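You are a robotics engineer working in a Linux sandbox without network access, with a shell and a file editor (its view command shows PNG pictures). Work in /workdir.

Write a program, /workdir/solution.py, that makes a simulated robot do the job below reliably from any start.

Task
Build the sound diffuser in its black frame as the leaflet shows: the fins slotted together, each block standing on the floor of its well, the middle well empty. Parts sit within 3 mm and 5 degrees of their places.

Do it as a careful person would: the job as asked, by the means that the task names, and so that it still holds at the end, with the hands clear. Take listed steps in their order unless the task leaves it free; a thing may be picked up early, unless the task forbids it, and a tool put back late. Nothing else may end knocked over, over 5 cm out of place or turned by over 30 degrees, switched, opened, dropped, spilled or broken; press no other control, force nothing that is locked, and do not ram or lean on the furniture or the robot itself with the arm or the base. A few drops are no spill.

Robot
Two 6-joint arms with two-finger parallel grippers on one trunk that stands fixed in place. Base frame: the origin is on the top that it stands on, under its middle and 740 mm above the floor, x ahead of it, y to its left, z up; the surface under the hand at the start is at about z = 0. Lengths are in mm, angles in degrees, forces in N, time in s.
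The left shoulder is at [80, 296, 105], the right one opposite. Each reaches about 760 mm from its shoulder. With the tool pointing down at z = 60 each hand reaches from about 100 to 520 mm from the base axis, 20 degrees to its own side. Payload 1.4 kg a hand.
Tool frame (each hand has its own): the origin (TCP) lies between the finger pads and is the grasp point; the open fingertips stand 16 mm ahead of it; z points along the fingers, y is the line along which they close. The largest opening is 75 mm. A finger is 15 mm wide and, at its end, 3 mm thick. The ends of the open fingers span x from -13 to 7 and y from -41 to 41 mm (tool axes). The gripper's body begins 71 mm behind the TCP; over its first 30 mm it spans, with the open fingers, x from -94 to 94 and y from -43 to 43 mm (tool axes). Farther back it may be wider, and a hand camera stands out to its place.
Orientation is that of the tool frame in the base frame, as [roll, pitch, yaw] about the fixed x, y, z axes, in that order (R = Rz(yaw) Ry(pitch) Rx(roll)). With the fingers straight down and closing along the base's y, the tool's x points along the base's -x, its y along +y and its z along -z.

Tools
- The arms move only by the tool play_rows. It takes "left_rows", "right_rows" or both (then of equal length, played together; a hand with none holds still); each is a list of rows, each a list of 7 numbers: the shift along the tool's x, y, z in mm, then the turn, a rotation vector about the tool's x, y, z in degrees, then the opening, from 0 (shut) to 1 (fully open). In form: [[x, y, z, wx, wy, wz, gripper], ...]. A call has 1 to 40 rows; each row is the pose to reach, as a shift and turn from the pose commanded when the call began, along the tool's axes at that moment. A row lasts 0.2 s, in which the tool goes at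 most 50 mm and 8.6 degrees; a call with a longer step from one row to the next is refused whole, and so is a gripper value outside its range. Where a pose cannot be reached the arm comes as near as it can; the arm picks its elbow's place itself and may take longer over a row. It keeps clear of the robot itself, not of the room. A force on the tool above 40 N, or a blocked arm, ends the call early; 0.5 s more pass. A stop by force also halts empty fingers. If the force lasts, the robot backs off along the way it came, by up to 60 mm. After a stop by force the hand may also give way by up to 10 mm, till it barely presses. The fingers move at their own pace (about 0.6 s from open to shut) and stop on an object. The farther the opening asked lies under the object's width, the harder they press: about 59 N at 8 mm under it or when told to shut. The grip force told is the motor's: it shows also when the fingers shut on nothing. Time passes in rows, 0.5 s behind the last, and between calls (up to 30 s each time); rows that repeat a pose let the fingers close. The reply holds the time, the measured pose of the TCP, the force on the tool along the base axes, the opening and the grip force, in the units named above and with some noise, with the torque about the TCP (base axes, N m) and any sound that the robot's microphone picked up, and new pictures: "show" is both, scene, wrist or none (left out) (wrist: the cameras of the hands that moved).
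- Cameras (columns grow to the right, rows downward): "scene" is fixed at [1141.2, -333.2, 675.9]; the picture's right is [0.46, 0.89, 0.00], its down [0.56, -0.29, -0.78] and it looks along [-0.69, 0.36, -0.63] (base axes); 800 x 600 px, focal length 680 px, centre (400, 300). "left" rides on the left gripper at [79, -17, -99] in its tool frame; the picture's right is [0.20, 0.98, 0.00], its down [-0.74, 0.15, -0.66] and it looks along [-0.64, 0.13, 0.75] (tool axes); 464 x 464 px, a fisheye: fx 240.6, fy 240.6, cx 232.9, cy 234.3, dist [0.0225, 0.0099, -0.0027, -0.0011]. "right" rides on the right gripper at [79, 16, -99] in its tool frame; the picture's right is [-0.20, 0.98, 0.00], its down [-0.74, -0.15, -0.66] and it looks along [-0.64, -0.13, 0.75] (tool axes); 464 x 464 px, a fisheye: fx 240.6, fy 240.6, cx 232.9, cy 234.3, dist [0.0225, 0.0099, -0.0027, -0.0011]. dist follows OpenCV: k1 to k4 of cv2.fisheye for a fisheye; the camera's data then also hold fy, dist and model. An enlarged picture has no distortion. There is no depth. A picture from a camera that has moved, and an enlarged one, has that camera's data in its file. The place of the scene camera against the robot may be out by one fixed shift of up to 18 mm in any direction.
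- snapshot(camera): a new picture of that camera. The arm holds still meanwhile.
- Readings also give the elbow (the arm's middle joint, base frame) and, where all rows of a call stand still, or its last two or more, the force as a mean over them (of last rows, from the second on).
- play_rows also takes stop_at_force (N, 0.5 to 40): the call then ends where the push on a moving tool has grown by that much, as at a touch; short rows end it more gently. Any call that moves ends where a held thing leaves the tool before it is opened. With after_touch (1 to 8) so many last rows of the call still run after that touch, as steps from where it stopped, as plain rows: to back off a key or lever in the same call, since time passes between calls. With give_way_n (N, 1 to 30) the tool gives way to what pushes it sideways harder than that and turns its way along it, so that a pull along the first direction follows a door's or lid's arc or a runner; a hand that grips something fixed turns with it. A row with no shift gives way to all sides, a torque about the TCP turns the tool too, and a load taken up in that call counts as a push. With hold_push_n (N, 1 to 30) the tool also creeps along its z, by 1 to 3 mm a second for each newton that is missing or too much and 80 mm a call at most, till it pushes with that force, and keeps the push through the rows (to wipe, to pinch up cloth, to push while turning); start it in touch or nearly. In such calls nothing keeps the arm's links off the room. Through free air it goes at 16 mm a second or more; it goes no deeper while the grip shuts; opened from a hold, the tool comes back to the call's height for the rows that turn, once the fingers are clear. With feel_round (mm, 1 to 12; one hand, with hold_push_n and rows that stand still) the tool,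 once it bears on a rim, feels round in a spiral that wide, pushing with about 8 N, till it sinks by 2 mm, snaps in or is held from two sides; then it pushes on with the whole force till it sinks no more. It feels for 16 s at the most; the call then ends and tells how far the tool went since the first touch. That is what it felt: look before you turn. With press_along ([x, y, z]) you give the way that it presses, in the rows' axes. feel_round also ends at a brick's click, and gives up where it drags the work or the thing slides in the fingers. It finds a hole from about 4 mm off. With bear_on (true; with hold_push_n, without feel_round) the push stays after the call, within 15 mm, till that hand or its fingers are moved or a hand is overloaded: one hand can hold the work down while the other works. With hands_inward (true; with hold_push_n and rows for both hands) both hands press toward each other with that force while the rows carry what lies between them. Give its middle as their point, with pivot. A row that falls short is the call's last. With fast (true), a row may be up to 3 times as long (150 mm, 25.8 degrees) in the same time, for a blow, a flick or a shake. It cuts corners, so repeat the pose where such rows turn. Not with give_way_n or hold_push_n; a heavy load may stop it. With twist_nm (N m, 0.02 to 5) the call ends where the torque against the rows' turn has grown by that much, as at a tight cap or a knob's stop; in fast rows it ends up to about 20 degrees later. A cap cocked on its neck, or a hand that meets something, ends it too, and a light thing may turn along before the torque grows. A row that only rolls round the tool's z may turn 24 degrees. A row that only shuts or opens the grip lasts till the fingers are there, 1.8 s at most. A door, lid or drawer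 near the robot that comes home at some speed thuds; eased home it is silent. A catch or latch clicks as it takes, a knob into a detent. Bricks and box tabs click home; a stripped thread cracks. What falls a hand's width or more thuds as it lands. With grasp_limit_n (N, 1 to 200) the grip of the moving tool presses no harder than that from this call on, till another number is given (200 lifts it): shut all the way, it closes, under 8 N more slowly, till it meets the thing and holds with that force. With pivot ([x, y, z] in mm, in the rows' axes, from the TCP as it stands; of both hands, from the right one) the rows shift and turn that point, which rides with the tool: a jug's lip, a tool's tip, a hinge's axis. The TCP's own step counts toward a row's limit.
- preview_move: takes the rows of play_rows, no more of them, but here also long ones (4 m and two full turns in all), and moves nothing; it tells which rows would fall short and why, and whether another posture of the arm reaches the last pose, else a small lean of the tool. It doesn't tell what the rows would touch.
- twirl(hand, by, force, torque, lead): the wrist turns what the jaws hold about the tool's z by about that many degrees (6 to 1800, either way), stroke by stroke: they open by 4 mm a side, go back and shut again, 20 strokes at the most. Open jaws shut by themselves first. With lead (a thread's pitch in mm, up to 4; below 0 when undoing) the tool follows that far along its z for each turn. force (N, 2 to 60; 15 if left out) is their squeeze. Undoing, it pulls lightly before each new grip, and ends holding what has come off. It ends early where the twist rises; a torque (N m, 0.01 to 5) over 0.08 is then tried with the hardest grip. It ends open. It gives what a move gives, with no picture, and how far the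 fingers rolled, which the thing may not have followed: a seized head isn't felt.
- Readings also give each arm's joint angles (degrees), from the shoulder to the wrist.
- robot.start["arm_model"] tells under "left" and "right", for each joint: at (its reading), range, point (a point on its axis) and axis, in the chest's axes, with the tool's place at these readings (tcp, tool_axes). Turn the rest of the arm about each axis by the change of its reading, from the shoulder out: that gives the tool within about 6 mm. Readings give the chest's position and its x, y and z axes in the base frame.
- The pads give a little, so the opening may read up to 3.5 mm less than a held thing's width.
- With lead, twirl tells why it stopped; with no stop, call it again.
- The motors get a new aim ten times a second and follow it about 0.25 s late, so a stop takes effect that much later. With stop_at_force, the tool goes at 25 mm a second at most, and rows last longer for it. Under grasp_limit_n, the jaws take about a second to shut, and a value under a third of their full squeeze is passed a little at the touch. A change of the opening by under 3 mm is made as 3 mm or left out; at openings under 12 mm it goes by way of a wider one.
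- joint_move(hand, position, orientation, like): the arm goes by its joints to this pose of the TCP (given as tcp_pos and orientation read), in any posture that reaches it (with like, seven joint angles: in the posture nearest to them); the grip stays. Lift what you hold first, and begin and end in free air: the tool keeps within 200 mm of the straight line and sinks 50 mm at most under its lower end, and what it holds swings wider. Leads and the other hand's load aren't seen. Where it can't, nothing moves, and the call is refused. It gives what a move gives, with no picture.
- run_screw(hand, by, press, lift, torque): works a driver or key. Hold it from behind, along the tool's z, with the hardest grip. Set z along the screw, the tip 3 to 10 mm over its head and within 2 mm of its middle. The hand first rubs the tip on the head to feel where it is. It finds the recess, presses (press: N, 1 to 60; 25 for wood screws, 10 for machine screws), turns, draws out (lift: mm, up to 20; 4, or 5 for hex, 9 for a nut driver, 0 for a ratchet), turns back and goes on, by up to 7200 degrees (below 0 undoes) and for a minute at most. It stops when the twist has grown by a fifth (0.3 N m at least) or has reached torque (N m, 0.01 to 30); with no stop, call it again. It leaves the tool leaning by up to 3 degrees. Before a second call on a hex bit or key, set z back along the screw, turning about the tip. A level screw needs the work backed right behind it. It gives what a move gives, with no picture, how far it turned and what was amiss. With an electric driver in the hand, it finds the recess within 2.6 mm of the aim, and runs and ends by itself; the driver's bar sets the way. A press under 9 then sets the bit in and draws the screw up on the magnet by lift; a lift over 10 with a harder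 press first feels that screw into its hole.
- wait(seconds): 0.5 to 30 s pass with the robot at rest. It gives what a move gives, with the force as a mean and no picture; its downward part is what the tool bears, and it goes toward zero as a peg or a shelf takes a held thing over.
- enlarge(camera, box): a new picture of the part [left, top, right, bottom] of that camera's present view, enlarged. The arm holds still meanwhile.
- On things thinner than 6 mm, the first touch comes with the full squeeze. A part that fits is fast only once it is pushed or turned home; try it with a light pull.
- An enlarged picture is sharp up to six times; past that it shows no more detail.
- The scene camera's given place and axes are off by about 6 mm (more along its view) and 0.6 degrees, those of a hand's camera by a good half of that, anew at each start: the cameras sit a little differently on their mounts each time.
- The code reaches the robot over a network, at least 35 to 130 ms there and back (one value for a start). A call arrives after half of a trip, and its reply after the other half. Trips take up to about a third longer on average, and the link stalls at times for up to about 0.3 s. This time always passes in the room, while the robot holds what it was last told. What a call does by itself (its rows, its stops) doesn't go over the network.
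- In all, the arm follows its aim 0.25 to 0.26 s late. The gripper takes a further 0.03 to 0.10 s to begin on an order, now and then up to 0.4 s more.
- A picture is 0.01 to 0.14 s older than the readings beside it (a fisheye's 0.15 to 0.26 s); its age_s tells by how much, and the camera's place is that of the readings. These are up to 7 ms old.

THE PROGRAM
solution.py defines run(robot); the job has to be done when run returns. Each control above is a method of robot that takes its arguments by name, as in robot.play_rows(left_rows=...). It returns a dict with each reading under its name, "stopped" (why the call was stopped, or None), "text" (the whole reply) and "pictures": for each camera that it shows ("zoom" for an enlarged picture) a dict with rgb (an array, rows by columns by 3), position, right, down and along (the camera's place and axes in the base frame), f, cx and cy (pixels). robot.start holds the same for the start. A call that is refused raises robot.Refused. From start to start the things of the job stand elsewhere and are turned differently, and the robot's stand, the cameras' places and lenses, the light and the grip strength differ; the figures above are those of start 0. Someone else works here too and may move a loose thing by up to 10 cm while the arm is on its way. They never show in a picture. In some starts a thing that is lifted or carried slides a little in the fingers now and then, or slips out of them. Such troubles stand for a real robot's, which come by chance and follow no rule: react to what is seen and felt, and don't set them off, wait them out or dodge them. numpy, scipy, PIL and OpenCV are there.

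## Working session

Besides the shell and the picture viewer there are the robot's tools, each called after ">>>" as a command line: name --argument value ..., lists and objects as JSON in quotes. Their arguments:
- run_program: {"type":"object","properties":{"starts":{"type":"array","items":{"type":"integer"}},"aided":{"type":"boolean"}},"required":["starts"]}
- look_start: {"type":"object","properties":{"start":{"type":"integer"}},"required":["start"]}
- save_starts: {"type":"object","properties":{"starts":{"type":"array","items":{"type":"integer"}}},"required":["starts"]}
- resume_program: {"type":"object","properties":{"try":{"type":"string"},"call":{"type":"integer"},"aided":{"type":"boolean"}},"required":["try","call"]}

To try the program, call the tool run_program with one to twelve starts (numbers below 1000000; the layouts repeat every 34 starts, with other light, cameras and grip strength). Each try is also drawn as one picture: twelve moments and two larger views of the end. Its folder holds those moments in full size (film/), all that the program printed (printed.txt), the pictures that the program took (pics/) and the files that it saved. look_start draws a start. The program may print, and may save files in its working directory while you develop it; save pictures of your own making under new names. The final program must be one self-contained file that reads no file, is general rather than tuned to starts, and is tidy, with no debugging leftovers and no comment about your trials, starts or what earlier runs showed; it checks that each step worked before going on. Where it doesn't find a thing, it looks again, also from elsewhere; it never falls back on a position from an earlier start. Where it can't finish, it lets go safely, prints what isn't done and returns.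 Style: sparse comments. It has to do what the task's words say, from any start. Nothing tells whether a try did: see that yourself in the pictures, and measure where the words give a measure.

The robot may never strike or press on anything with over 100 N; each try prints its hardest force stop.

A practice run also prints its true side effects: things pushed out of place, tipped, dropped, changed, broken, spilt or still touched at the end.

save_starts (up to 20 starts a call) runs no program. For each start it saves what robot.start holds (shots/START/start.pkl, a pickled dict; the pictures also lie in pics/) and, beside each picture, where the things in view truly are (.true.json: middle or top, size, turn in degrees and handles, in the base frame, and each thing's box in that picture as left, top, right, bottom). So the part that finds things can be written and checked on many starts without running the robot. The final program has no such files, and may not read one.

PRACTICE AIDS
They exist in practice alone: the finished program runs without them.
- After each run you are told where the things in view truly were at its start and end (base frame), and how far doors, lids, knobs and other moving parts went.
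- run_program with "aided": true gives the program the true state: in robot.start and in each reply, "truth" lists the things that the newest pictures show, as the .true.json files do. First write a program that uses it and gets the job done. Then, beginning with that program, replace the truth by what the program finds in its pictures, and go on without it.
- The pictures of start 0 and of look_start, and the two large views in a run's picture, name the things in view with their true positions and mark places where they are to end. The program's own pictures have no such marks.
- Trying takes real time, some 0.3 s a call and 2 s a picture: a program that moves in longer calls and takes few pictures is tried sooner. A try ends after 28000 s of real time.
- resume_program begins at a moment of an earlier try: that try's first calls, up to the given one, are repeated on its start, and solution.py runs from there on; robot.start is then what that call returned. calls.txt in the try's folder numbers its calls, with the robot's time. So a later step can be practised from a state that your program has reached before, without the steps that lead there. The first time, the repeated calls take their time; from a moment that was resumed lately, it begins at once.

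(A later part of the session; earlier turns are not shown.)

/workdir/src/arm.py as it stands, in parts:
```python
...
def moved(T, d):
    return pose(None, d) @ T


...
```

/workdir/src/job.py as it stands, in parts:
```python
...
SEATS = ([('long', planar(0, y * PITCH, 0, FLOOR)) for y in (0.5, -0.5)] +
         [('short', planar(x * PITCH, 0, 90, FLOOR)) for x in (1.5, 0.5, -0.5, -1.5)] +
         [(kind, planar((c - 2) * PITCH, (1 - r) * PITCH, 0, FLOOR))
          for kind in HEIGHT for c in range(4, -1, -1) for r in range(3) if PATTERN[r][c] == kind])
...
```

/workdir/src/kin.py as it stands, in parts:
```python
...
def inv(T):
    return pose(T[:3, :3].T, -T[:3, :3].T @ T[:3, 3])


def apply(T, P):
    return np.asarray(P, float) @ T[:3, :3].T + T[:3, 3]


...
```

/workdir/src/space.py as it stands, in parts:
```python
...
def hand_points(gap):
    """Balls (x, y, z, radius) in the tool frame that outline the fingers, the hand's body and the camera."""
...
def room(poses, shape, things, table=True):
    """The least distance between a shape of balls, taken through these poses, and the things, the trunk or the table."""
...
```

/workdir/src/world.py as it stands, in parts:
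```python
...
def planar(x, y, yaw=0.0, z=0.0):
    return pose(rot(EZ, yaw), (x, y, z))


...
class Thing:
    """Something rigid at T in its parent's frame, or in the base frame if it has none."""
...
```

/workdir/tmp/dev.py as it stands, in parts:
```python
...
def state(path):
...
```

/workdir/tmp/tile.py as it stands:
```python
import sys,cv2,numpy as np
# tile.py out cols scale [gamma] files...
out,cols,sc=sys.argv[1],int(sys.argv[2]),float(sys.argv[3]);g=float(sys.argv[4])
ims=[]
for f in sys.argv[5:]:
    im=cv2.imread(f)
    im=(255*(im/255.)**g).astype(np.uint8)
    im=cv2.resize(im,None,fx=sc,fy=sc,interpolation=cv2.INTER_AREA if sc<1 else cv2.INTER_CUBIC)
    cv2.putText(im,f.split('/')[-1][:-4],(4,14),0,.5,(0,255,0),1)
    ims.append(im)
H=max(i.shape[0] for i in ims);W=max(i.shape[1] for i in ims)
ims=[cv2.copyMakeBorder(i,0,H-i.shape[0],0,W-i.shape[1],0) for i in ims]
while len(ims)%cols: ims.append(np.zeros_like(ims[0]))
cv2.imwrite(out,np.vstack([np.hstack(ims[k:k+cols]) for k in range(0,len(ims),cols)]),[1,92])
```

```bash
cd /workdir && cat src/kin.py tmp/devrun.py tmp/exp9.py tmp/ctx.sh tmp/dev.py
```

```text
import functools
import itertools
import math

import cv2
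import numpy as np
from scipy.spatial import ConvexHull
from scipy.spatial.transform import Rotation

EX, EY, EZ = np.eye(3)


def rot(axis, degrees):
    return cv2.Rodrigues(np.asarray(axis, float) * math.radians(degrees))[0]


def pose(R=None, p=(0, 0, 0)):
    T = np.eye(4)
    if R is not None:
        T[:3, :3] = R
    T[:3, 3] = p
    return T


def inv(T):
    return pose(T[:3, :3].T, -T[:3, :3].T @ T[:3, 3])


def apply(T, P):
    return np.asarray(P, float) @ T[:3, :3].T + T[:3, 3]


def rotvec(R):
    return np.degrees(Rotation.from_matrix(R).as_rotvec())


def tool_axes(heading, tilt):
    """Fingers leaning by tilt from straight down toward heading, closing on a level line."""
    return rot(EZ, heading) @ rot(EY, -tilt) @ np.diag([-1.0, 1.0, -1.0])


SHOULDER, CAMERA = np.array([60.0, -300, 105]), (79.0, 16.0, -99.0)
LOW = np.array([-148, -88, 14, -88, 2, -118.0])
HIGH = np.array([173, 118, 170, 88, 178, 118.0])


def joints(T):
    """The right arm's joint angles for a tool pose, and the stretch (mm) left in it."""
    x, z = T[:3, 0], T[:3, 2]
    w = T[:3, 3] - 166.3 * z - 44 * x - SHOULDER
    az = math.atan2(w[1], w[0])
    er = np.array([math.cos(az), math.sin(az), 0])
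    et = np.array([-er[1], er[0], 0])
    lean = math.atan2(z @ er, -z[2])
    r = math.hypot(w[0], w[1]) - 20 - 74 * math.sin(lean)
    h = w[2] + 74 * math.cos(lean)
    d = math.hypot(r, h)
    a, b = 264.0, 252.24
    bend = math.acos(np.clip((d * d - a * a - b * b) / (2 * a * b), -1, 1))
    q2 = math.degrees(math.atan2(r, h) - math.atan2(b * math.sin(bend), a + b * math.cos(bend)))
    q3 = math.degrees(bend) + 13.76
    q4 = 180 - math.degrees(lean) - q2 - q3
    q5 = 90 - math.degrees(math.asin(np.clip(z @ et, -1, 1)))
    x0 = -(math.cos(lean) * er + math.sin(lean) * EZ)
    q6 = math.degrees(math.atan2(np.cross(x0, x) @ z, x0 @ x))
    return np.array([math.degrees(az), q2, q3, q4, q5, q6]), a + b - d


def cramp(T, q):
    """How far the hand and its camera are from meeting the arm's own shoulder."""
    out = rot(EZ, q[0]) @ EX
    upper = math.sin(math.radians(q[1])) * out + math.cos(math.radians(q[1])) * EZ
    camera = apply(T, CAMERA) - SHOULDER - 20 * out
    radius = math.dist(T[:2, 3], SHOULDER[:2])
    return min(np.linalg.norm(camera - max(camera @ upper, 0) * upper) - 67, radius - 120, max(3 * (145 - q[2]), radius - 190))


def chain(q):
    """The right arm at these angles: the tool's pose, and each joint's axis and a point on it."""
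    points = np.array([(60, -300, 64), (80, -300, 105), (80, -300, 369), (325, -300, 429), (325, -300, 355), (325, -300, 355.0)])
    axes = np.array([EZ, EY, EY, EY, -EX, -EZ])
    T = np.eye(4)
    for i, turn in enumerate(np.asarray(q) - (0, 0, 90, 90, 90, 0)):
        points[i], axes[i] = apply(T, points[i]), T[:3, :3] @ axes[i]
        T = pose(None, points[i]) @ pose(rot(axes[i], turn)) @ pose(None, -points[i]) @ T
    return T @ pose(tool_axes(0, 0), (281, -300, 188.7)), axes, points

import pickle,time,traceback,os
np.set_printoptions(precision=2,suppress=True,linewidth=200)
_log=open('log.txt','w',buffering=1)
def log(*a): print(*a,file=_log)
def draw(view,bodies,name,sc=2):
    e=Edges(view,bodies,range(len(bodies)-1),3,4) if len(bodies)>1 else None
    im=(255*(view.rgb[:,:,::-1]/255.)**.75).astype(np.uint8);im=cv2.resize(im,None,fx=sc,fy=sc,interpolation=cv2.INTER_CUBIC)
    if e and len(e.P):
        for u,k in zip(e.uv,e.nearest(np.zeros(len(e.P)),1.2)[1]): cv2.circle(im,tuple(np.int32(((u+.5)*sc-.5)*16)),16,(0,255,0) if k>.25 else (0,0,255),-1,cv2.LINE_AA,4)
    cv2.imwrite(name+'.jpg',im)
_rec=open('replies.pkl','wb')
def record(n,name,k,r):
    r=dict(r);r['pictures']={c:{**p,'rgb':cv2.imencode('.png',np.asarray(p['rgb'],np.uint8))[1]} for c,p in (r.get('pictures') or {}).items() if c!='left'}
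    pickle.dump((n,name,k,r),_rec);_rec.flush()
def where(e): return ' '.join(f'{f.name}:{f.lineno}' for f in traceback.extract_tb(e.__traceback__)[-5:])
class Counter:
    """counts calls, logs them"""
    def __init__(s,robot,n=0): s.robot,s.n,s.start,s.Refused=robot,n,robot.start,robot.Refused;s.last=robot.start;record(n,'start',{},robot.start)
    def __getattr__(s,name):
        def call(**k):
            flush()
            r=getattr(s.robot,name)(**k);s.n+=1;s.last=r;record(s.n,name,k,r)
            if 'show' not in k and 'right_ft_force' in r:
                log(f"#{s.n} t{r.get('t',0):.0f} {name} {len(k.get('right_rows',[]))} {[(a,b) for a,b in k.items() if 'rows' not in a] or ''} F",np.array(r['right_ft_force']),'gap',r['right_finger_gap'],r['right_gripper_force'],r['stopped'] or '',*[l for l in r['text'].split('\n') if 'sound' in l.lower() or 'heard' in l.lower()])
            return r
        return call
_pending=[];_J=[]
def flush():
    while _pending:
        n,v,w=_pending.pop();v.T=w.camera.place
        if DRAW: draw(v,w.bodies(),f'v{n:03d}')
DRAW=True
import collections
_look=Arm.look
def look(self):
    v=_look(self);_pending.append((self.robot.n,v,self.world));log(f'#{self.robot.n} look at',self.place[:3,3]);return v
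Arm.look=look
_fit=World.fit
def fit(self,view,thing,*a,**k):
    f=_fit(self,view,thing,*a,**k)
    log(f'     fit {thing.kind} q{f.quality:.2f} n{f.count}',apply(f.D,thing.place[:3,3])-thing.place[:3,3],rotvec(f.D[:3,:3]));return f
World.fit=fit
_line=Arm.line
def line(self,*poses,**k):
    ok=_line(self,*poses,**k);log('     line to',poses[-1][:3,3],'miss',self.place[:3,3]-poses[-1][:3,3],rotvec(self.place[:3,:3]@poses[-1][:3,:3].T));return ok
Arm.line=line
def save(job,name=''):
    flush();r=job.arm.robot;job.arm.robot=None
    state={k:v for k,v in job.__dict__.items()}
    def plain(o,seen):
        if isinstance(o,tuple): return tuple(plain(v,seen) for v in o)
        if isinstance(o,(Thing,World,Arm,View)):
            if id(o) not in seen: seen[id(o)]=d={'__c':type(o).__name__};d.update({k:plain(v,seen) for k,v in o.__dict__.items()})
            return seen[id(o)]
        if isinstance(o,list): return [plain(v,seen) for v in o]
        if isinstance(o,dict): return {k:plain(v,seen) for k,v in o.items()}
        return o
    pickle.dump(plain(state,{}),open(f'state{r.n:03d}.pkl','wb'));job.arm.robot=r;log(f'=== saved {r.n} {name}')
def load(robot,path):
    def build(o,seen):
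        if isinstance(o,dict) and '__c' in o:
            if id(o) not in seen:
                seen[id(o)]=x=object.__new__(globals()[o['__c']]);x.__dict__.update({k:build(v,seen) for k,v in o.items() if k!='__c'})
            return seen[id(o)]
        if isinstance(o,(list,tuple)): return type(o)([build(v,seen) for v in o])
        if isinstance(o,dict): return {k:build(v,seen) for k,v in o.items()}
        return o
    job=object.__new__(Job);job.__dict__.update(build(pickle.load(open('/workdir/runs/'+path,'rb')),{}))
    job.arm.robot=Counter(robot,int(path[-7:-4]));return job
def run(robot):
    t=time.time()
    try: main(robot)
    except Exception as e: log('!!! END',repr(e),where(e));print('END',repr(e),where(e))
    flush();log('real',time.time()-t,'cpu',time.process_time())
_watch=Job.watch
def rel(job,fin):
    if not _J: return
    D=job.off_seat(fin,_J[-1])
    if fin.kind in LENGTH:
        h=LENGTH[fin.kind]/2;log('   REL near',apply(D,(-h,0,0))+(h,0,0),'far',apply(D,(h,0,0))-(h,0,0),'roll',rotvec(D[:3,:3])[0].round(2))
    else:
        w=rotvec(D[:3,:3]@rot(EZ,-90*round(yaw_of(D)/90)));log('   REL',D[:3,3],w)
def watch(self,thing):
    rel(self,thing);r=_watch(self,thing);rel(self,thing);return r
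Job.watch=watch

_fill=Job.fill
def fill(self,kind,seat):
    _J.append(seat);log(f'=== fill {kind} {seat[:2,3]}');_fill(self,kind,seat);save(self,'in')
Job.fill=fill
_survey=Job.survey
def survey(self):
    _survey(self);log('=== survey',collections.Counter(t.kind for t in self.world.things).most_common(),self.world.errors[:6]);save(self,'survey')
Job.survey=survey
_aside=Job.set_aside
def set_aside(self,b,c):
    p=b.place[:2,3];_aside(self,b,c);log('=== aside',b.kind,p,b.place[:2,3])
Job.set_aside=set_aside
_settle=Arm.settle
def settle_(self,T,*a):
    _settle(self,T,*a);log('     settled miss',self.place[:3,3]-T[:3,3],rotvec(self.place[:3,:3]@T[:3,:3].T))
Arm.settle=settle_
def recover(self,trouble):
    log('!!! TROUBLE',trouble,where(trouble));log(self.arm.reply['text'][:300].replace('\n',' | ') if self.arm.reply['stopped'] else '');print('trouble at',self.arm.robot.n,trouble);save(self,'trouble')
    self.arm.robot.snapshot(camera='scene')
    held=[t for t in self.world.things if t.parent is self.world.hand]
    if held and self.world.gap>1.5: raise Trouble('holding')
    for t in held: self.world.remove(t)
    self.arm.grip(40,grasp_limit_n=200)
    self.survey();self.arm.robot.snapshot(camera='scene')
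    if any(self.missing(k) for k,_ in SEATS): raise Trouble('lost')
Job.recover=recover
def main(robot):
    job=Job(Counter(robot));job.work();job.arm.look();log('=== DONE')
#!/bin/bash
# ctx.sh run [n]: n log lines before each trouble
grep -v "^ *File\|^    [a-z~^]\|^  *[~^]\|^$\|^Trace\|^During" /workdir/runs/$1/log.txt | grep -B${2:-8} "!!!" | cut -c1-170 | sed 's/  */ /g'
import json,pickle,os,sys,glob
for _f in ('kin','shapes','view','world','find','space','arm','job'): exec(compile(open(f'/workdir/src/{_f}.py').read(),_f+'.py','exec'))
np.set_printoptions(precision=2,suppress=True,linewidth=200)
def loadpic(f):
    j=json.load(open(f+'.json'));j['rgb']=cv2.imread(f+'.png')[:,:,::-1];return j
def body(kind,T): return (T,SHAPES[kind],MATERIAL[kind])
def draw(view,e,sc=2,g=0.7,w=None):
    im=(255*(view.rgb[:,:,::-1]/255.)**g).astype(np.uint8);im=cv2.resize(im,None,fx=sc,fy=sc,interpolation=cv2.INTER_CUBIC)
    if w is None: w=e.nearest(np.zeros(len(e.P)),1.2)[1]
    for u,k in zip(e.uv,w): cv2.circle(im,tuple(np.int32(((u+.5)*sc-.5)*16)),16,(0,255,0) if k>.25 else (0,0,255),-1,cv2.LINE_AA,4)
    return im
def fitcam(view,bodies,wanted,reaches=(30,20,12,6,4,3),extra=None):
    for reach in reaches:
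        e=Edges(view,bodies,wanted,reach);c=e.P.mean(0)
        J=np.column_stack([e.slope,np.cross(e.P-c,e.slope)]);d=np.zeros(6)
        for wd in (reach/1.5,reach/2,reach/3,reach/3):
            o,w=e.nearest(J@d,wd)
            d=np.linalg.solve((J.T*w)@J+np.diag([1e-2]*3+[1e2]*3),(J.T*w)@o)
        view.T=inv(pose(None,c)@twist(d)@pose(None,-c))@view.T
    e=Edges(view,bodies,wanted,4);o,w=e.nearest(np.zeros(len(e.P)),1.5)
    return e,np.sqrt((w*o*o).sum()/w.sum()),w.mean()
def rd(r): return pose(Rotation.from_euler('xyz',r['right_orientation'],degrees=True).as_matrix(),r['right_tcp_pos'])
def truth(s):
    T={}
    for c in ('scene','left','right'):
        j=json.load(open(f'/workdir/shots/{s%34}/pics/000_{c}.true.json'))
        for t in (j if isinstance(j,list) else j.get('things',j)): T[(t['name'],round(t['centre'][0]),round(t['centre'][1]))]=t
    return list(T.values())
def overlay(view,bodies,sc=1.5,g=.75):
    return draw(view,Edges(view,bodies,range(len(bodies)-1),3,4),sc,g)
def state(path):
    def build(o,seen):
        if isinstance(o,dict) and '__c' in o:
            if id(o) not in seen:
                seen[id(o)]=x=object.__new__(globals()[o['__c']]);x.__dict__.update({k:build(v,seen) for k,v in o.items() if k!='__c'})
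            return seen[id(o)]
        if isinstance(o,(list,tuple)): return type(o)([build(v,seen) for v in o])
        if isinstance(o,dict): return {k:build(v,seen) for k,v in o.items()}
        return o
    job=object.__new__(Job);job.__dict__.update(build(pickle.load(open('/workdir/runs/'+path,'rb')),{}));return job
def replies(run):
    out=[]
    with open(f'/workdir/runs/{run}/replies.pkl','rb') as f:
        while True:
            try: n,name,k,r=pickle.load(f)
            except EOFError: return out
            for p in r['pictures'].values(): p['rgb']=cv2.imdecode(p['rgb'],1)
            out.append((n,name,k,r))
def scatter(sets,xr,yr,title='',w=380,h=300):
    im=np.full((h,w,3),255,np.uint8)
    X=lambda x:int((x-xr[0])/(xr[1]-xr[0])*w);Y=lambda y:int(h-(y-yr[0])/(yr[1]-yr[0])*h)
    for v in np.arange(math.ceil(yr[0]),yr[1],max(1,round((yr[1]-yr[0])/8))): cv2.line(im,(0,Y(v)),(w,Y(v)),(220,220,220));cv2.putText(im,f'{v:g}',(2,Y(v)),0,.35,(0,0,0))
    for v in np.linspace(*xr,5)[1:-1]: cv2.line(im,(X(v),0),(X(v),h),(220,220,220));cv2.putText(im,f'{v:.3g}',(X(v),h-4),0,.35,(0,0,0))
    for (x,y),c in zip(sets,[(0,0,255),(0,160,0),(255,0,0),(0,0,0),(0,160,255),(200,0,200)]*5):
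        for a,b in zip(x,y): cv2.circle(im,(X(a),Y(b)),2,c,-1)
    cv2.putText(im,title,(30,14),0,.45,(0,0,0));cv2.rectangle(im,(0,0),(w-1,h-1),(0,0,0));return im
```

```bash
cd /workdir && tmp/ctx.sh 029_start1 45
```

```text
 REL near [ 3.62 0.46 10.61] far [ 3.21 -0.48 23.66] roll 0.07
#50 look at [ 486.62 -193.28 67.2 ]
 fit frame q0.51 n572 [0.08 1.3 0.06] [-0.03 -0.02 0.21]
 fit frame q0.51 n572 [0.07 1.32 0.06] [-0.05 -0.02 0.23]
 fit long q0.63 n131 [-0.21 0.02 0.04] [-0.03 -0.08 -0.05]
 fit long q0.63 n132 [ 0.21 -0.05 0.29] [-0.13 -0.74 0. ]
 REL near [ 3.25 -0.59 9.09] far [ 2.85 -2.17 21.84] roll 0.06
#51 t94 play_rows 14 F [-1.6 1.2 9.5] gap 3.0 58.8 
 line to [ 485.51 -192.34 43.44] miss [ 0.57 -1.01 18.92] [-0.44 -1.55 0.26]
 REL near [ 1.73 -1.42 7.31] far [ 1.65 -0.47 13.17] roll -0.17
#52 look at [ 486.09 -193.35 62.36]
 fit frame q0.51 n576 [-0.45 -0.83 -0.71] [ 0.07 0.15 -0.22]
 fit frame q0.51 n578 [-0.45 -0.85 -0.66] [ 0.12 0.14 -0.24]
 fit long q0.60 n132 [ 0.04 -0.01 -0.09] [-0. -0.11 -0.09]
 fit long q0.62 n129 [ 0.71 -0.13 -0.11] [-0.08 -0.82 -0.02]
 REL near [ 1.97 -0.92 7.58] far [ 1.87 0.69 13.99] roll -0.18
#53 t97 play_rows 5 F [ 0.4 -0.2 -0.5] gap 3.0 58.5 
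 line to [ 485.49 -192.83 91.85] miss [-0.8 -1.64 -3.51] [-0.11 0.21 -0.07]
 REL near [ 1.51 -1.73 31.3 ] far [ 1.26 -1.97 41.59] roll -0.15
#54 look at [ 484.13 -194.58 88.41]
 fit frame q0.51 n530 [-0.01 0.45 0.67] [-0.02 -0.14 0.18]
 fit frame q0.51 n529 [0.41 0.39 0.59] [-0.08 -0.1 0.2 ]
 fit long q0.60 n131 [-0.25 0.08 0.1 ] [-0.03 -0.07 -0.01]
 fit long q0.62 n129 [ 2.45 -0.52 -1.14] [-0.12 -1.4 0.15]
 REL near [ 1.04 -2.14 31.13] far [ 0.81 -2.75 40.86] roll -0.18
#55 t100 play_rows 7 F [5.1 0.1 3.5] gap 3.0 59.1 
 line to [ 485.39 -192.72 63.83] miss [ 0.13 -0.81 1.19] [-0.05 -0.03 -0.13]
 REL near [ 2.44 -0.61 7.62] far [ 2.14 -1.06 18.77] roll -0.05
#56 look at [ 485.43 -193.55 64.81]
 fit frame q0.50 n574 [ 0.37 0.75 -0.16] [-0.04 0.07 0.05]
 fit frame q0.50 n597 [ 0.16 0.8 -0.14] [-0.05 0.08 0.06]
 fit long q0.62 n132 [-0.1 0.04 -0. ] [ 0.03 -0.05 -0.02]
 fit long q0.63 n132 [ 0.1 0. -0.04] [ 0.01 -0.29 0.01]
 REL near [ 2.13 -1.33 7.47] far [ 1.82 -1.95 18.81] roll -0.01
#57 t104 play_rows 13 F [-2.9 -1.4 8.6] gap 3.0 58.8 
 line to [ 485.21 -192.22 43.46] miss [ 0.36 -0.84 18.99] [-0.41 -1.56 0.31]
 REL near [ 1.5 -1.35 7.36] far [ 1.41 -0.22 13.27] roll -0.14
#58 look at [ 485.54 -193.07 62.55]
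 fit frame q0.51 n578 [-0.55 -0.6 -0.5 ] [ 0.11 0.15 -0.12]
 fit frame q0.51 n578 [-0.58 -0.61 -0.46] [ 0.15 0.15 -0.14]
 fit long q0.61 n132 [ 0.02 0.03 -0.07] [ 0.02 -0.07 -0.03]
 fit long q0.62 n131 [ 0.09 0. -0.23] [ 0.01 -0.19 -0.02]
 REL near [ 1.83 -0.91 7.59] far [ 1.73 0.63 13.98] roll -0.19
#59 t107 play_rows 5 F [ 1.6 0.4 -0.7] gap 3.0 58.9 
 line to [ 485.19 -192.63 91.86] miss [-1.89 -1.84 -6.36] [-0.34 1.17 -0.25]
!!! TROUBLE a fin does not go in work:1320 fill:1417 fill:1291 seat_fin:1248
=== saved 59 trouble
!!! END Trouble('holding') run:1400 main:1442 work:1323 recover:1435
```

```bash
cd /workdir && tmp/ctx.sh 029_start7 60 | grep -v "fit frame"
```

```text
 fit short q0.46 n38 [ 0.06 0.06 -0.02] [-0. 0.02 -0.01]
 fit short q0.46 n38 [ 0.02 -0.03 -0.09] [-0.09 0.04 -0.01]
 REL near [-0.7 0.03 5.92] far [-0.73 -0.9 8.42] roll -0.2
#111 t199 play_rows 7 F [ 0.3 1. -0.2] gap 3.0 52.5 
 line to [ 553.57 -232.66 107.07] miss [ 0.41 -0.96 -0.75] [ 0.09 0.1 -0.28]
 REL near [ 0.72 -0.26 49.5 ] far [ 0. -0.91 63.05] roll 0.09
#112 look at [ 554.09 -233.6 106.22]
 fit short q0.40 n60 [0.03 0.2 0.06] [ 0.07 -0.07 0.07]
 fit short q0.41 n59 [0.11 0.42 0.05] [ 0.11 -0.07 0.09]
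 REL near [ 1.82 0.71 48.59] far [ 1.07 0.53 62.4 ] roll 0.12
#113 t202 play_rows 10 F [1.5 0.1 1.4] gap 3.0 53.5 
 line to [ 554.23 -233.3 69.03] miss [-0.98 -0.15 0.39] [-0. -0.26 0.2 ]
 REL near [ 1.27 0.6 12.67] far [ 0.56 1.12 26.14] roll -0.25
#114 look at [ 553.25 -233.76 69.52]
 fit short q0.40 n47 [0.12 0.29 0. ] [-0.01 -0.05 -0.02]
 fit short q0.40 n48 [0.18 0.63 0.31] [ 0.28 -0.12 0.02]
 REL near [ 0.88 0.12 12.95] far [ 0.17 0.44 26.36] roll -0.33
#115 t207 play_rows 15 F [ 4.5 -1.9 10.5] gap 3.0 52.9 
 line to [ 554.57 -231.01 42.74] miss [-0.46 -0.57 15.28] [ 0.81 -0.56 -0.36]
 REL near [-0.11 0.42 5.52] far [-0.13 -0.38 7.51] roll -0.42
#116 look at [ 554.12 -231.57 58.23]
 fit short q0.46 n38 [0.07 0.08 0.02] [ 0.01 0.03 -0.02]
 fit short q0.47 n38 [0.05 0.17 0.62] [ 0.51 -0.08 -0.01]
 REL near [-0.37 -0.13 6.2 ] far [-0.39 -0.92 8.23] roll -0.45
#117 t210 play_rows 7 F [-11.8 2.7 -3.5] gap 3.0 53.6 
 line to [ 553.94 -233.08 107.03] miss [-0.04 1.96 -2.34] [-0.13 0.15 0.23]
 REL near [ 3.37 0.27 48.1 ] far [ 2.7 0.76 61.13] roll 0.14
#118 look at [ 554.1 -231.19 104.96]
 fit short q0.41 n60 [-0.02 0.11 0.04] [ 0.03 -0.04 0.09]
 fit short q0.42 n59 [ 0.05 0.27 -0.07] [-0.04 -0.03 0.1 ]
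 REL near [ 4.01 0.7 47.68] far [ 3.31 1.31 61.1 ] roll 0.02
#119 t214 play_rows 10 F [ 5.9 -0.9 1.9] gap 3.0 52.9 
 line to [ 554.35 -233.47 69.01] miss [-0.11 0.76 0.93] [ 0.26 -0.01 0.27]
 REL near [ 2.46 0.04 13.04] far [ 1.69 0.63 27. ] roll 0.05
#120 look at [ 554.13 -232.71 69.84]
 fit short q0.29 n47 [0.03 0.09 0.02] [-0.03 -0.01 -0.04]
 fit short q0.25 n71 [ -1.86 -12.11 -1.63] [ 0.38 -0.13 0.21]
 REL near [ 2.79 0.11 13.03] far [ 2.03 0.51 26.96] roll 0.03
#121 t218 play_rows 15 F [ 3.2 0. 10. ] gap 3.0 52.8 
 line to [ 554.65 -231.42 42.72] miss [-0.36 0.07 15.44] [ 1.04 -0.27 -0.26]
 REL near [0.65 0.53 5.52] far [ 0.62 -0.05 7.92] roll -0.1
#122 look at [ 554.39 -231.36 58.3 ]
 fit short q0.47 n38 [ 0.06 0.05 -0. ] [-0.01 0.03 -0.01]
 fit short q0.47 n38 [0.04 0.03 0.24] [ 0.18 -0.02 -0.01]
 REL near [-0.35 -0.11 5.99] far [-0.38 -0.94 8.45] roll -0.21
#123 t222 play_rows 7 F [-11.5 4.1 -4.6] gap 3.0 53.4 
 line to [ 554.1 -233.04 107.01] miss [-0.23 -0.16 -2.99] [-0.03 0.21 -0.14]
!!! TROUBLE a fin does not go in work:1320 fill:1417 fill:1291 seat_fin:1248
=== saved 123 trouble
!!! END Trouble('holding') run:1400 main:1442 work:1323 recover:1435
```

```bash
cd /workdir && python tmp/tile.py /tmp/a.png 2 0.8 1.0 runs/029_start1/v056.jpg runs/029_start1/v058.jpg runs/029_start7/v114.jpg runs/029_start7/v116.jpg && echo ok; grep -n "REL\|line to\|F \[" runs/029_start1/log.txt | tail -60 | head -32 | cut -c1-150
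```

```text
ok
97:#27 t51 play_rows 5  F [ 2.3  0.2 -1.9] gap 3.0 58.8 
98:     line to [608.24  42.    81.65] miss [ 1.94 -2.03 -3.63] [ 0.07  0.22 -0.18]
99:#28 t55 play_rows 18  F [4.3 1.3 0.2] gap 3.0 58.5 
103:#30 t58 play_rows 6  F [-1.5  2.2  2.9] gap 3.0 58.9 
104:     line to [ 403.98 -328.53   28.81] miss [11.02 -0.11 12.55] [-0.19 -3.11  0.11]
105:#31 t59 play_rows 1  F [-0.2  0.6  0.7] gap 12.9 0.0 
106:#32 t63 play_rows 17  F [-9.9 -0.3 -1.7] gap 12.9 0.0 
107:     line to [ 505.25 -340.64   36.8 ] miss [-0.21 -1.34 -0.18] [0.03 0.18 0.15]
108:#33 t64 play_rows 1  F [-4.5  0.6 -0.2] gap 3.0 58.9 
109:#34 t65 play_rows 3  F [ 8.7 -0.8 -0.2] gap 3.0 59.4 
110:     line to [ 505.06 -341.39   66.79] miss [-0.68  0.09 -0.24] [ 0.03  0.2  -0.03]
111:#35 t67 play_rows 7  F [ 2.  -0.3  0. ] gap 3.0 59.0 
112:   REL near [ 0.63  0.78 32.57] far [ 0.38  0.98 42.86] roll 0.15
118:   REL near [ 9.12  1.35 38.79] far [ 9.11 -0.07 40.92] roll -0.1
119:#37 t70 play_rows 8  F [1.  0.5 2.3] gap 3.0 59.1 
120:     line to [ 486.43 -193.05   64.01] miss [0.86 0.33 1.22] [-0.09 -0.25 -0.16]
121:   REL near [3.12 0.7  7.31] far [ 2.78  0.13 19.26] roll -0.05
127:   REL near [3.08 0.63 7.22] far [ 2.75 -0.06 19.02] roll -0.11
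128:#39 t75 play_rows 14  F [-0.5  1.1  9.2] gap 3.0 59.3 
129:     line to [ 486.46 -192.93   43.45] miss [ 0.38 -0.24 18.96] [-0.34 -1.79  0.09]
130:   REL near [ 1.56 -0.34  7.  ] far [ 1.45 -0.01 13.66] roll -0.02
136:   REL near [1.71 0.37 7.06] far [ 1.57  0.83 14.77] roll -0.07
137:#41 t77 play_rows 5  F [7.4 1.7 0.6] gap 3.0 59.1 
138:     line to [ 486.64 -193.44   91.8 ] miss [-1.59 -0.78 -0.07] [-0.11  0.35  0.14]
139:   REL near [ 0.49 -1.38 34.97] far [ 0.26 -0.85 44.74] roll -0.16
145:   REL near [ 0.43 -1.37 34.85] far [ 0.22 -1.   44.37] roll -0.12
146:#43 t80 play_rows 7  F [3.6 0.  2. ] gap 3.0 58.9 
147:     line to [ 486.47 -193.4    63.87] miss [ 0.36 -0.12  5.76] [ 0.25 -0.5  -0.38]
148:   REL near [ 2.84  0.79 11.55] far [ 2.45 -0.68 24.19] roll 0.32
154:   REL near [ 2.79 -0.12 11.15] far [ 2.37 -1.33 24.35] roll 0.27
155:#45 t84 play_rows 14  F [-1.   1.   9.5] gap 3.0 59.0 
156:     line to [ 486.22 -193.02   43.45] miss [ 0.39 -1.2  18.7 ] [-0.12 -1.52 -0.07]
```

View /tmp/a.png

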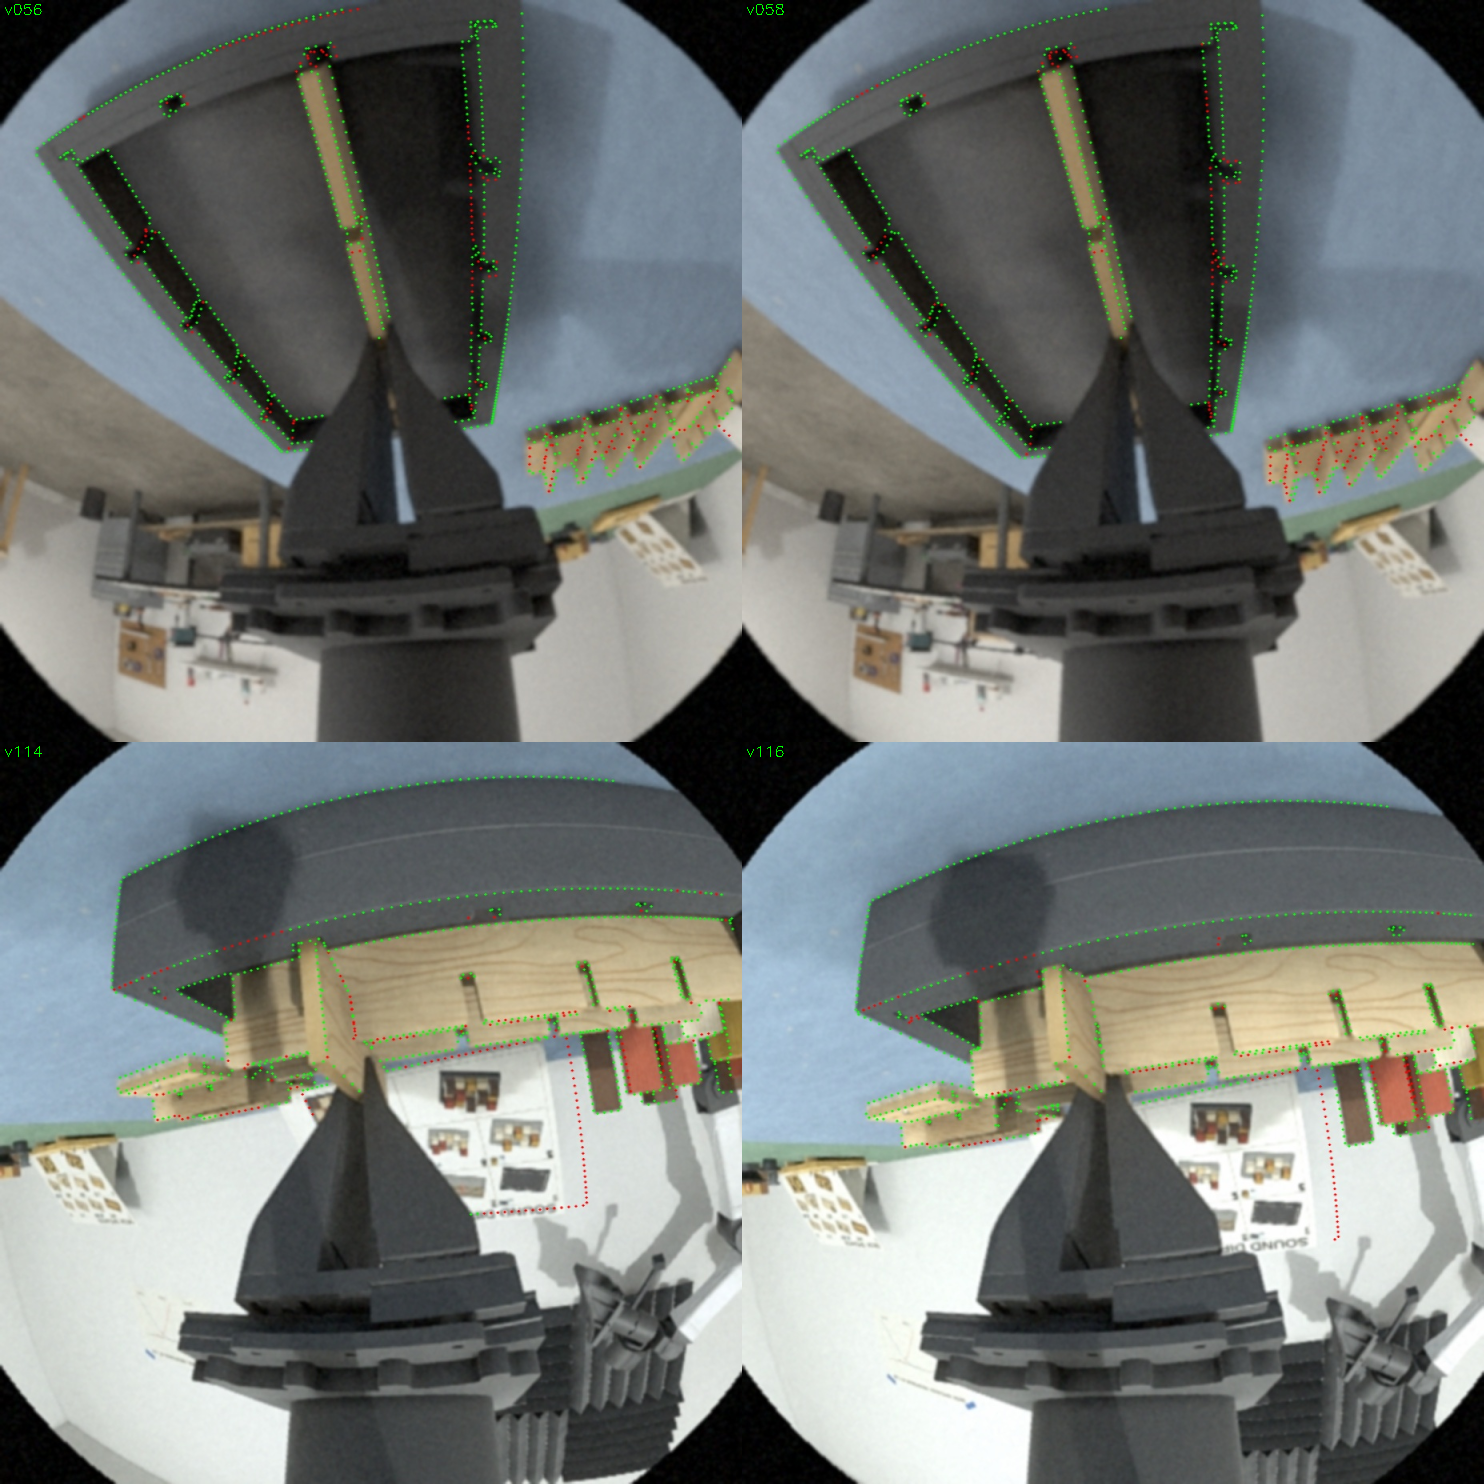

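```bash
cd /workdir && sed -n 78,128p runs/029_start1/log.txt | cut -c1-150 | sed 's/  */ /g'; python tmp/tile.py /tmp/a.png 2 0.8 1.0 runs/029_start1/v029.jpg runs/029_start1/v036.jpg runs/029_start1/v038.jpg runs/029_start1/v040.jpg && echo ok
```

```text
 line to [ 478.79 -284.42 100.6 ] miss [ 1.13 -0.69 0.04] [-0.06 0.25 -0.03]
#17 look at [ 479.92 -285.14 100.77]
 fit frame q0.62 n328 [-1.16 -0.45 0.46] [-0.31 0.19 -0.22]
 fit frame q0.62 n328 [-1.16 -0.45 0.46] [-0.32 0.19 -0.22]
#18 t39 play_rows 14 F [-5.9 -4.5 0.4] gap 23.8 0.0 
#19 look at [646.52 40.51 65.38]
 fit rack q0.44 n314 [ 1.85 -2.17 0.11] [ 0.07 -0.26 -0.46]
 fit long q0.44 n22 [-0.27 0.03 -0. ] [-0.03 -0.01 -0.08]
#20 t42 play_rows 8 F [0.9 1.1 0.5] gap 23.8 0.1 
 line to [667.95 39.43 39.64] miss [-1.68 3.6 2.13] [-0.25 -0.19 0.11]
#21 t42 play_rows 1 F [2.9 2.1 0.1] gap 23.8 0.1 
 settled miss [ 0.45 -0.02 0.59] [0.04 0.13 0.31]
#22 t43 play_rows 1 F [-2.6 -1.4 -0.1] gap 3.3 58.6 
#23 t46 play_rows 11 F [ 3.1 2.1 -1.8] gap 3.0 59.5 
 line to [614.69 40.91 37.4 ] miss [ 3.23 -1.63 -4.39] [ 0.09 -0.35 -0.48]
#24 t47 play_rows 1 F [ 5.8 4.5 -0.4] gap 13.2 0.0 
#25 t48 play_rows 4 F [-4.6 -1.8 0.9] gap 13.2 0.1 
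 line to [630.15 40.94 32.26] miss [-3.02 3.12 -1.08] [-0.3 0.1 0.06]
#26 t50 play_rows 1 F [1.3 2.3 1.1] gap 3.0 59.2 
#27 t51 play_rows 5 F [ 2.3 0.2 -1.9] gap 3.0 58.8 
 line to [608.24 42. 81.65] miss [ 1.94 -2.03 -3.63] [ 0.07 0.22 -0.18]
#28 t55 play_rows 18 F [4.3 1.3 0.2] gap 3.0 58.5 
#29 look at [ 404.89 -326.62 58.6 ]
 fit long q0.29 n24 [ 0.52 0.59 -2.14] [ 0.23 0.52 -0.27]
 fit long q0.36 n23 [ 2.23 0.17 -8.4 ] [ 0.64 3.81 -0.26]
#30 t58 play_rows 6 F [-1.5 2.2 2.9] gap 3.0 58.9 
 line to [ 403.98 -328.53 28.81] miss [11.02 -0.11 12.55] [-0.19 -3.11 0.11]
#31 t59 play_rows 1 F [-0.2 0.6 0.7] gap 12.9 0.0 
#32 t63 play_rows 17 F [-9.9 -0.3 -1.7] gap 12.9 0.0 
 line to [ 505.25 -340.64 36.8 ] miss [-0.21 -1.34 -0.18] [0.03 0.18 0.15]
#33 t64 play_rows 1 F [-4.5 0.6 -0.2] gap 3.0 58.9 
#34 t65 play_rows 3 F [ 8.7 -0.8 -0.2] gap 3.0 59.4 
 line to [ 505.06 -341.39 66.79] miss [-0.68 0.09 -0.24] [ 0.03 0.2 -0.03]
#35 t67 play_rows 7 F [ 2. -0.3 0. ] gap 3.0 59.0 
 REL near [ 0.63 0.78 32.57] far [ 0.38 0.98 42.86] roll 0.15
#36 look at [ 494.78 -193.4 92.43]
 fit frame q0.51 n521 [-1.53 0.73 0.07] [-0.03 0.06 -0.02]
 fit frame q0.52 n519 [-1.52 0.74 0.09] [-0.06 0.07 -0.01]
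 fit long q0.46 n153 [-3.47 0.75 -0.33] [ 0.15 0.04 -0.17]
 fit long q0.59 n130 [ 7.06 -1.07 2.08] [ 0.11 2.25 -0.48]
 REL near [ 9.12 1.35 38.79] far [ 9.11 -0.07 40.92] roll -0.1
#37 t70 play_rows 8 F [1. 0.5 2.3] gap 3.0 59.1 
 line to [ 486.43 -193.05 64.01] miss [0.86 0.33 1.22] [-0.09 -0.25 -0.16]
 REL near [3.12 0.7 7.31] far [ 2.78 0.13 19.26] roll -0.05
#38 look at [ 487.2 -192.65 64.81]
 fit frame q0.49 n613 [-0.42 0.26 -0.09] [0.04 0.17 0.04]
 fit frame q0.49 n615 [-0.46 0.28 -0.07] [0.03 0.17 0.04]
 fit long q0.63 n129 [-0.3 0.03 0.23] [-0.02 0.09 -0.09]
 fit long q0.65 n125 [ 2.12 -0.52 -1.14] [ 0.03 -0.77 0.03]
 REL near [3.08 0.63 7.22] far [ 2.75 -0.06 19.02] roll -0.11
#39 t75 play_rows 14 F [-0.5 1.1 9.2] gap 3.0 59.3 
ok
```

View /tmp/a.png

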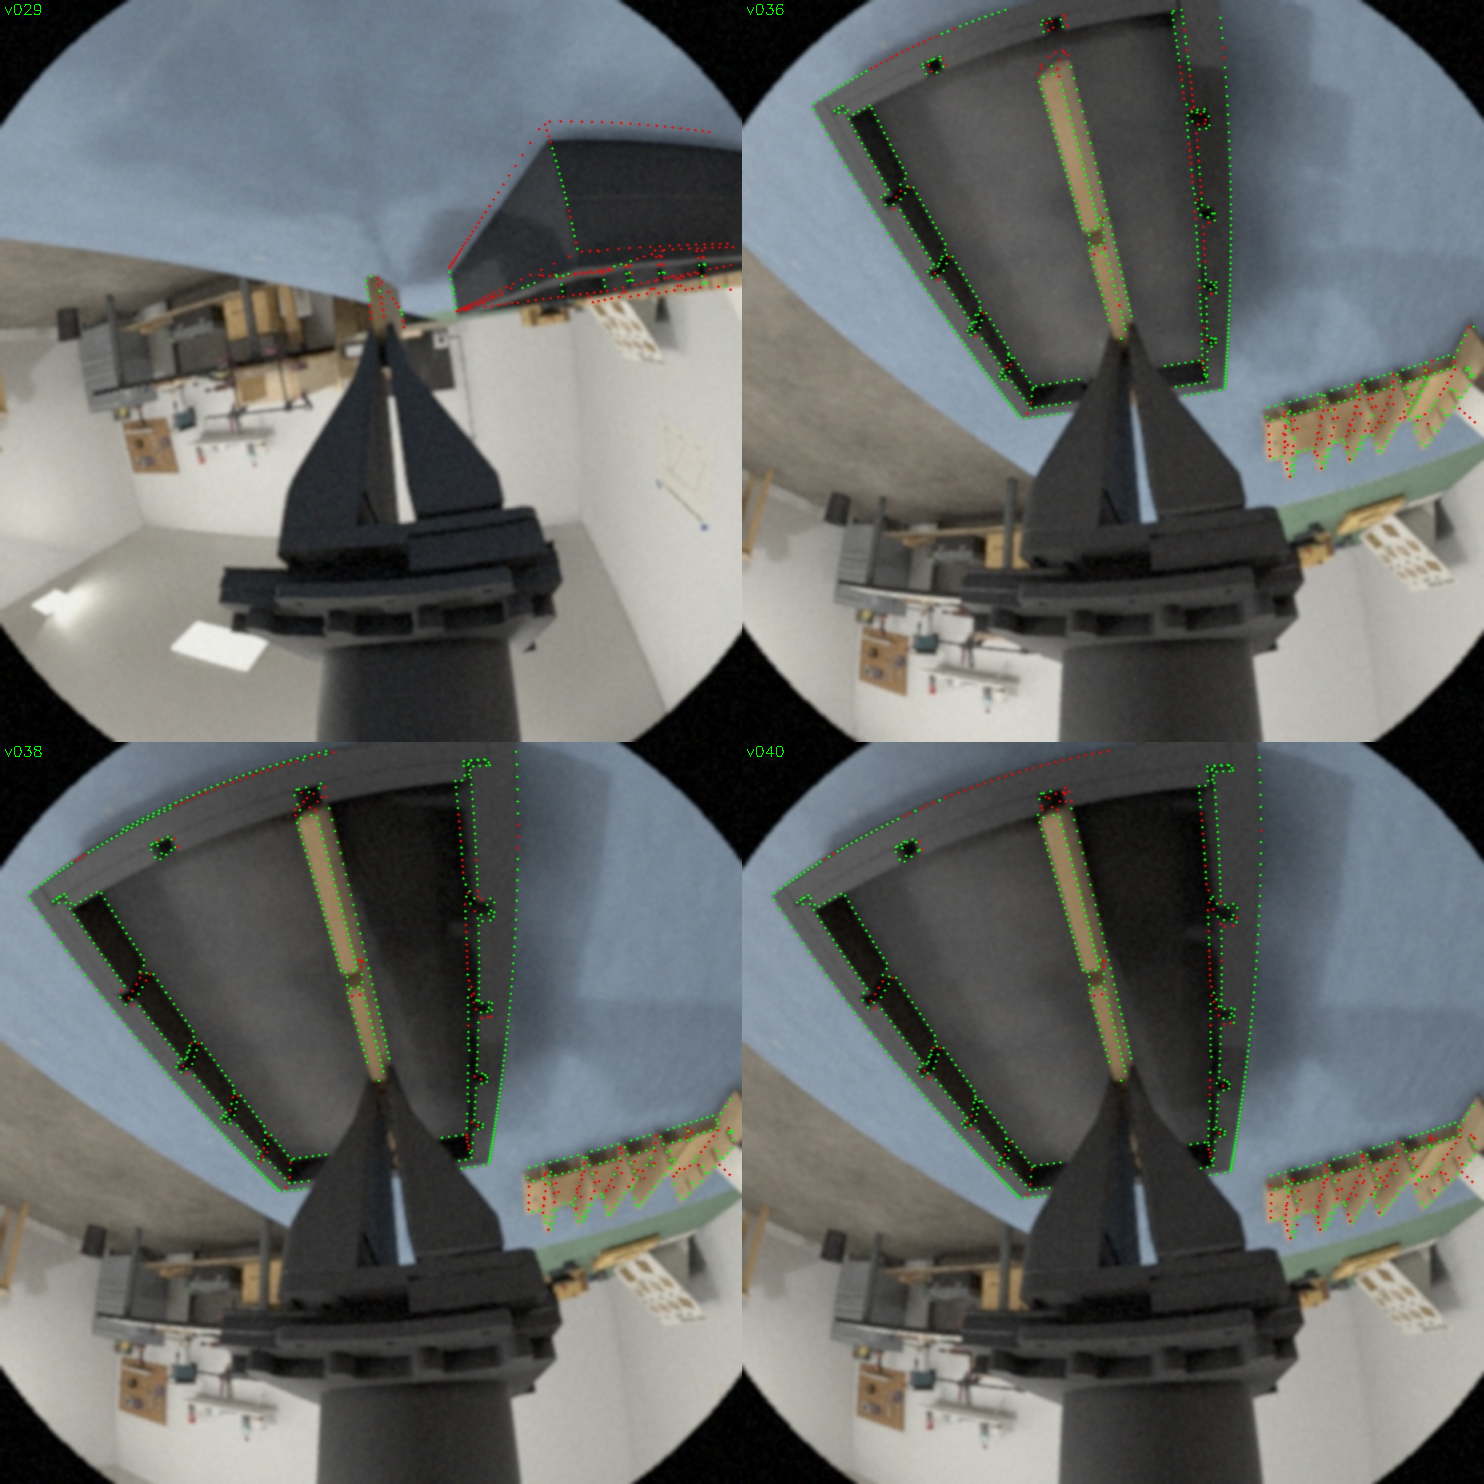

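```bash
cd /workdir && cat > tmp/t45.py <<'EOF'
exec(open('/workdir/tmp/dev.py').read())
for p in ('029_start7/state123.pkl','029_start4/state173.pkl','029_start3/state116.pkl'):
    j=state(p);w=j.world
    fin=[t for t in w.things if t.parent is w.hand][0]
    H=inv(fin.T)
    print(p,'hand in fin',H[:3,3],'tilt',math.degrees(math.acos(-H[2,2])),'tips',apply(H,[(-5,0,16),(6,0,16)]))
    seat=SEATS[2][1]
    longs=[Thing('long',s) for k,s in SEATS[:2]]
    for z in (0,4,8): print(z,room([planar(0,0,0,0)@moved(seat,(0,0,z))@H],hand_points(3),longs,False) if 0 else min((lambda o:(np.linalg.norm(np.maximum(o,0),axis=1)+np.minimum(o.max(1),0)).min())(np.abs(apply(inv(t.T)@moved(seat,(0,0,z))@H,np.array([(x,0,zz) for zz in np.arange(16,-20,-1.) for x in (6,np.interp(-zz,(-16,-5,18),(-5,-13,-23)))]))-(0,0,17))-(105,2,17)) for t in longs))
EOF
python tmp/t45.py; grep -v "fit frame" runs/029_start7/log.txt | sed -n '/=== fill short/,$p' | head -48 | cut -c1-150 | sed 's/  */ /g'
```

```text
029_start7/state123.pkl hand in fin [-14.72  -0.1   33.73] tilt 41.71255331331399 tips [[-0.35 -0.11 25.12]
 [-8.56 -0.1  17.8 ]]
0 -1.9654420305397
4 -0.2576775326351566
8 1.982137281226729
029_start4/state173.pkl hand in fin [-15.72  -0.29  35.24] tilt 11.002662471967843 tips [[ -7.76  -0.29  20.49]
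 [-18.56  -0.27  18.39]]
0 -1.9684423515631728
4 -1.7966335635784816
8 -1.2050265029723168
029_start3/state116.pkl hand in fin [-2.07  0.52 35.99] tilt 31.175215829580818 tips [[10.49  0.28 24.89]
 [ 1.08  0.32 19.2 ]]
0 7.20925304455482
4 7.558251043463705
8 7.905187835207002
=== fill short [61.5 0. ]
#82 t148 play_rows 16 F [1.1 0.4 1.6] gap 23.8 0.1 
#83 look at [ 686.15 -108.02 63.21]
 fit rack q0.47 n362 [-0.81 -1.68 -0.73] [-0.22 -0.33 -0.01]
 fit short q0.50 n37 [-0.08 -0.09 -0.39] [ 0.07 -0.02 0.07]
#84 t151 play_rows 8 F [-13.1 -4.3 0.4] gap 23.8 0.0 
 line to [ 707.11 -107.29 39.74] miss [-0.14 0.27 2.02] [ 0.22 -0.25 0.06]
#85 t152 play_rows 1 F [-6.5 -3.1 0.2] gap 23.8 0.1 
 settled miss [1.09 0.22 0.62] [-0.2 -0.11 0.16]
#86 t153 play_rows 1 F [-7. -3.8 -0.2] gap 2.8 53.0 
#87 t154 play_rows 2 F [-7. -2.6 -0.5] gap 2.8 52.8 
 line to [ 698.88 -107.31 37.4 ] miss [4.46 0.23 8.42] [ 0.33 -2. -0.3 ]
#88 t154 play_rows 1 F [-7.1 -2.1 -1.2] gap 12.8 0.0 
#89 t156 play_rows 5 F [-12.5 -3.3 -0.6] gap 12.8 0.0 
 line to [ 714.02 -107.28 32.26] miss [-1.32 -0.55 0.05] [-0.07 0.25 -0.08]
#90 t157 play_rows 1 F [5.5 1.9 2.8] gap 2.8 52.6 
#91 t158 play_rows 5 F [-0.4 -0.1 -2.1] gap 2.8 52.9 
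 line to [ 697.88 -106.41 95.3 ] miss [-0.22 -3.47 -7.94] [-0.04 0.76 -0.21]
#92 t162 play_rows 16 F [ 5.2 1.7 -0.5] gap 2.8 52.9 
#93 look at [ 448.56 -328.63 72.69]
 fit short q0.33 n57 [-2.55 -0.3 0.7 ] [ 0.19 -1.74 1.54]
 fit short q0.35 n45 [ 3.55 -0.5 1.88] [-0.21 0.01 -0.03]
#94 t165 play_rows 7 F [-2.1 -0.8 2.2] gap 2.8 53.3 
 line to [ 453.09 -329.16 42.01] miss [ 0.65 -1.03 2.51] [ 0.11 -0.48 0.01]
#95 t166 play_rows 1 F [ 0.3 -0.1 2.7] gap 12.8 0.1 
#96 t168 play_rows 9 F [-4.2 -0.4 -0.3] gap 12.8 0.0 
 line to [ 493.95 -337.44 35.91] miss [-0.24 0.34 -1.33] [ 0.07 0.16 -0.23]
#97 t169 play_rows 1 F [-2.6 -0.5 0. ] gap 3.0 53.0 
#98 t170 play_rows 2 F [ 0.6 0.7 -2.5] gap 3.0 52.7 
 line to [ 493.88 -337.52 64.78] miss [-0.32 -0.09 -1.32] [-0.01 0.05 0.02]
#99 t176 play_rows 24 F [-2. -0.2 0. ] gap 3.0 52.9 
 REL near [ 0.77 0.75 51.13] far [ 0.07 0.5 64.5 ] roll -0.01
#100 look at [ 552.15 -228.78 109.62]
 fit short q0.46 n62 [0.99 6.47 1.68] [ 0.08 0.1 -0.14]
 fit short q0.47 n62 [1.22 7.54 1.92] [ 0.48 -0.01 0.07]
 REL near [ 4.44 1.02 51.65] far [ 3.71 -0.28 65.25] roll -0.15
#101 t180 play_rows 11 F [10.4 -2.4 1.6] gap 3.0 53.2 
 line to [ 553.14 -233.1 69.16] miss [-0.15 0.38 1.68] [ 0.04 0.09 -0.06]
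 REL near [ 1.92 0.33 13.97] far [ 1.21 0.17 27.4 ] roll 0.09
#102 look at [ 552.99 -232.99 70.36]
 fit short q0.31 n48 [0.03 0.13 0.04] [-0.03 -0.12 0.03]
 fit short q0.31 n48 [0.24 0.89 0.02] [ 0.03 -0.17 0.12]
 REL near [ 2.89 0.63 13.53] far [ 2.17 0.23 27. ] roll -0.07
#103 t184 play_rows 16 F [ 3.8 -2.8 9.3] gap 3.0 52.5 
 line to [ 553.54 -231.53 42.78] miss [-0.59 -0.18 15.2 ] [ 0.97 -0.6 -0.48]
 REL near [0.36 0.71 5.28] far [ 0.33 -0.34 7.65] roll -0.43
#104 look at [ 552.95 -231.71 57.96]
 fit short q0.45 n38 [0.06 0.05 0.02] [0.01 0.07 0.02]
```

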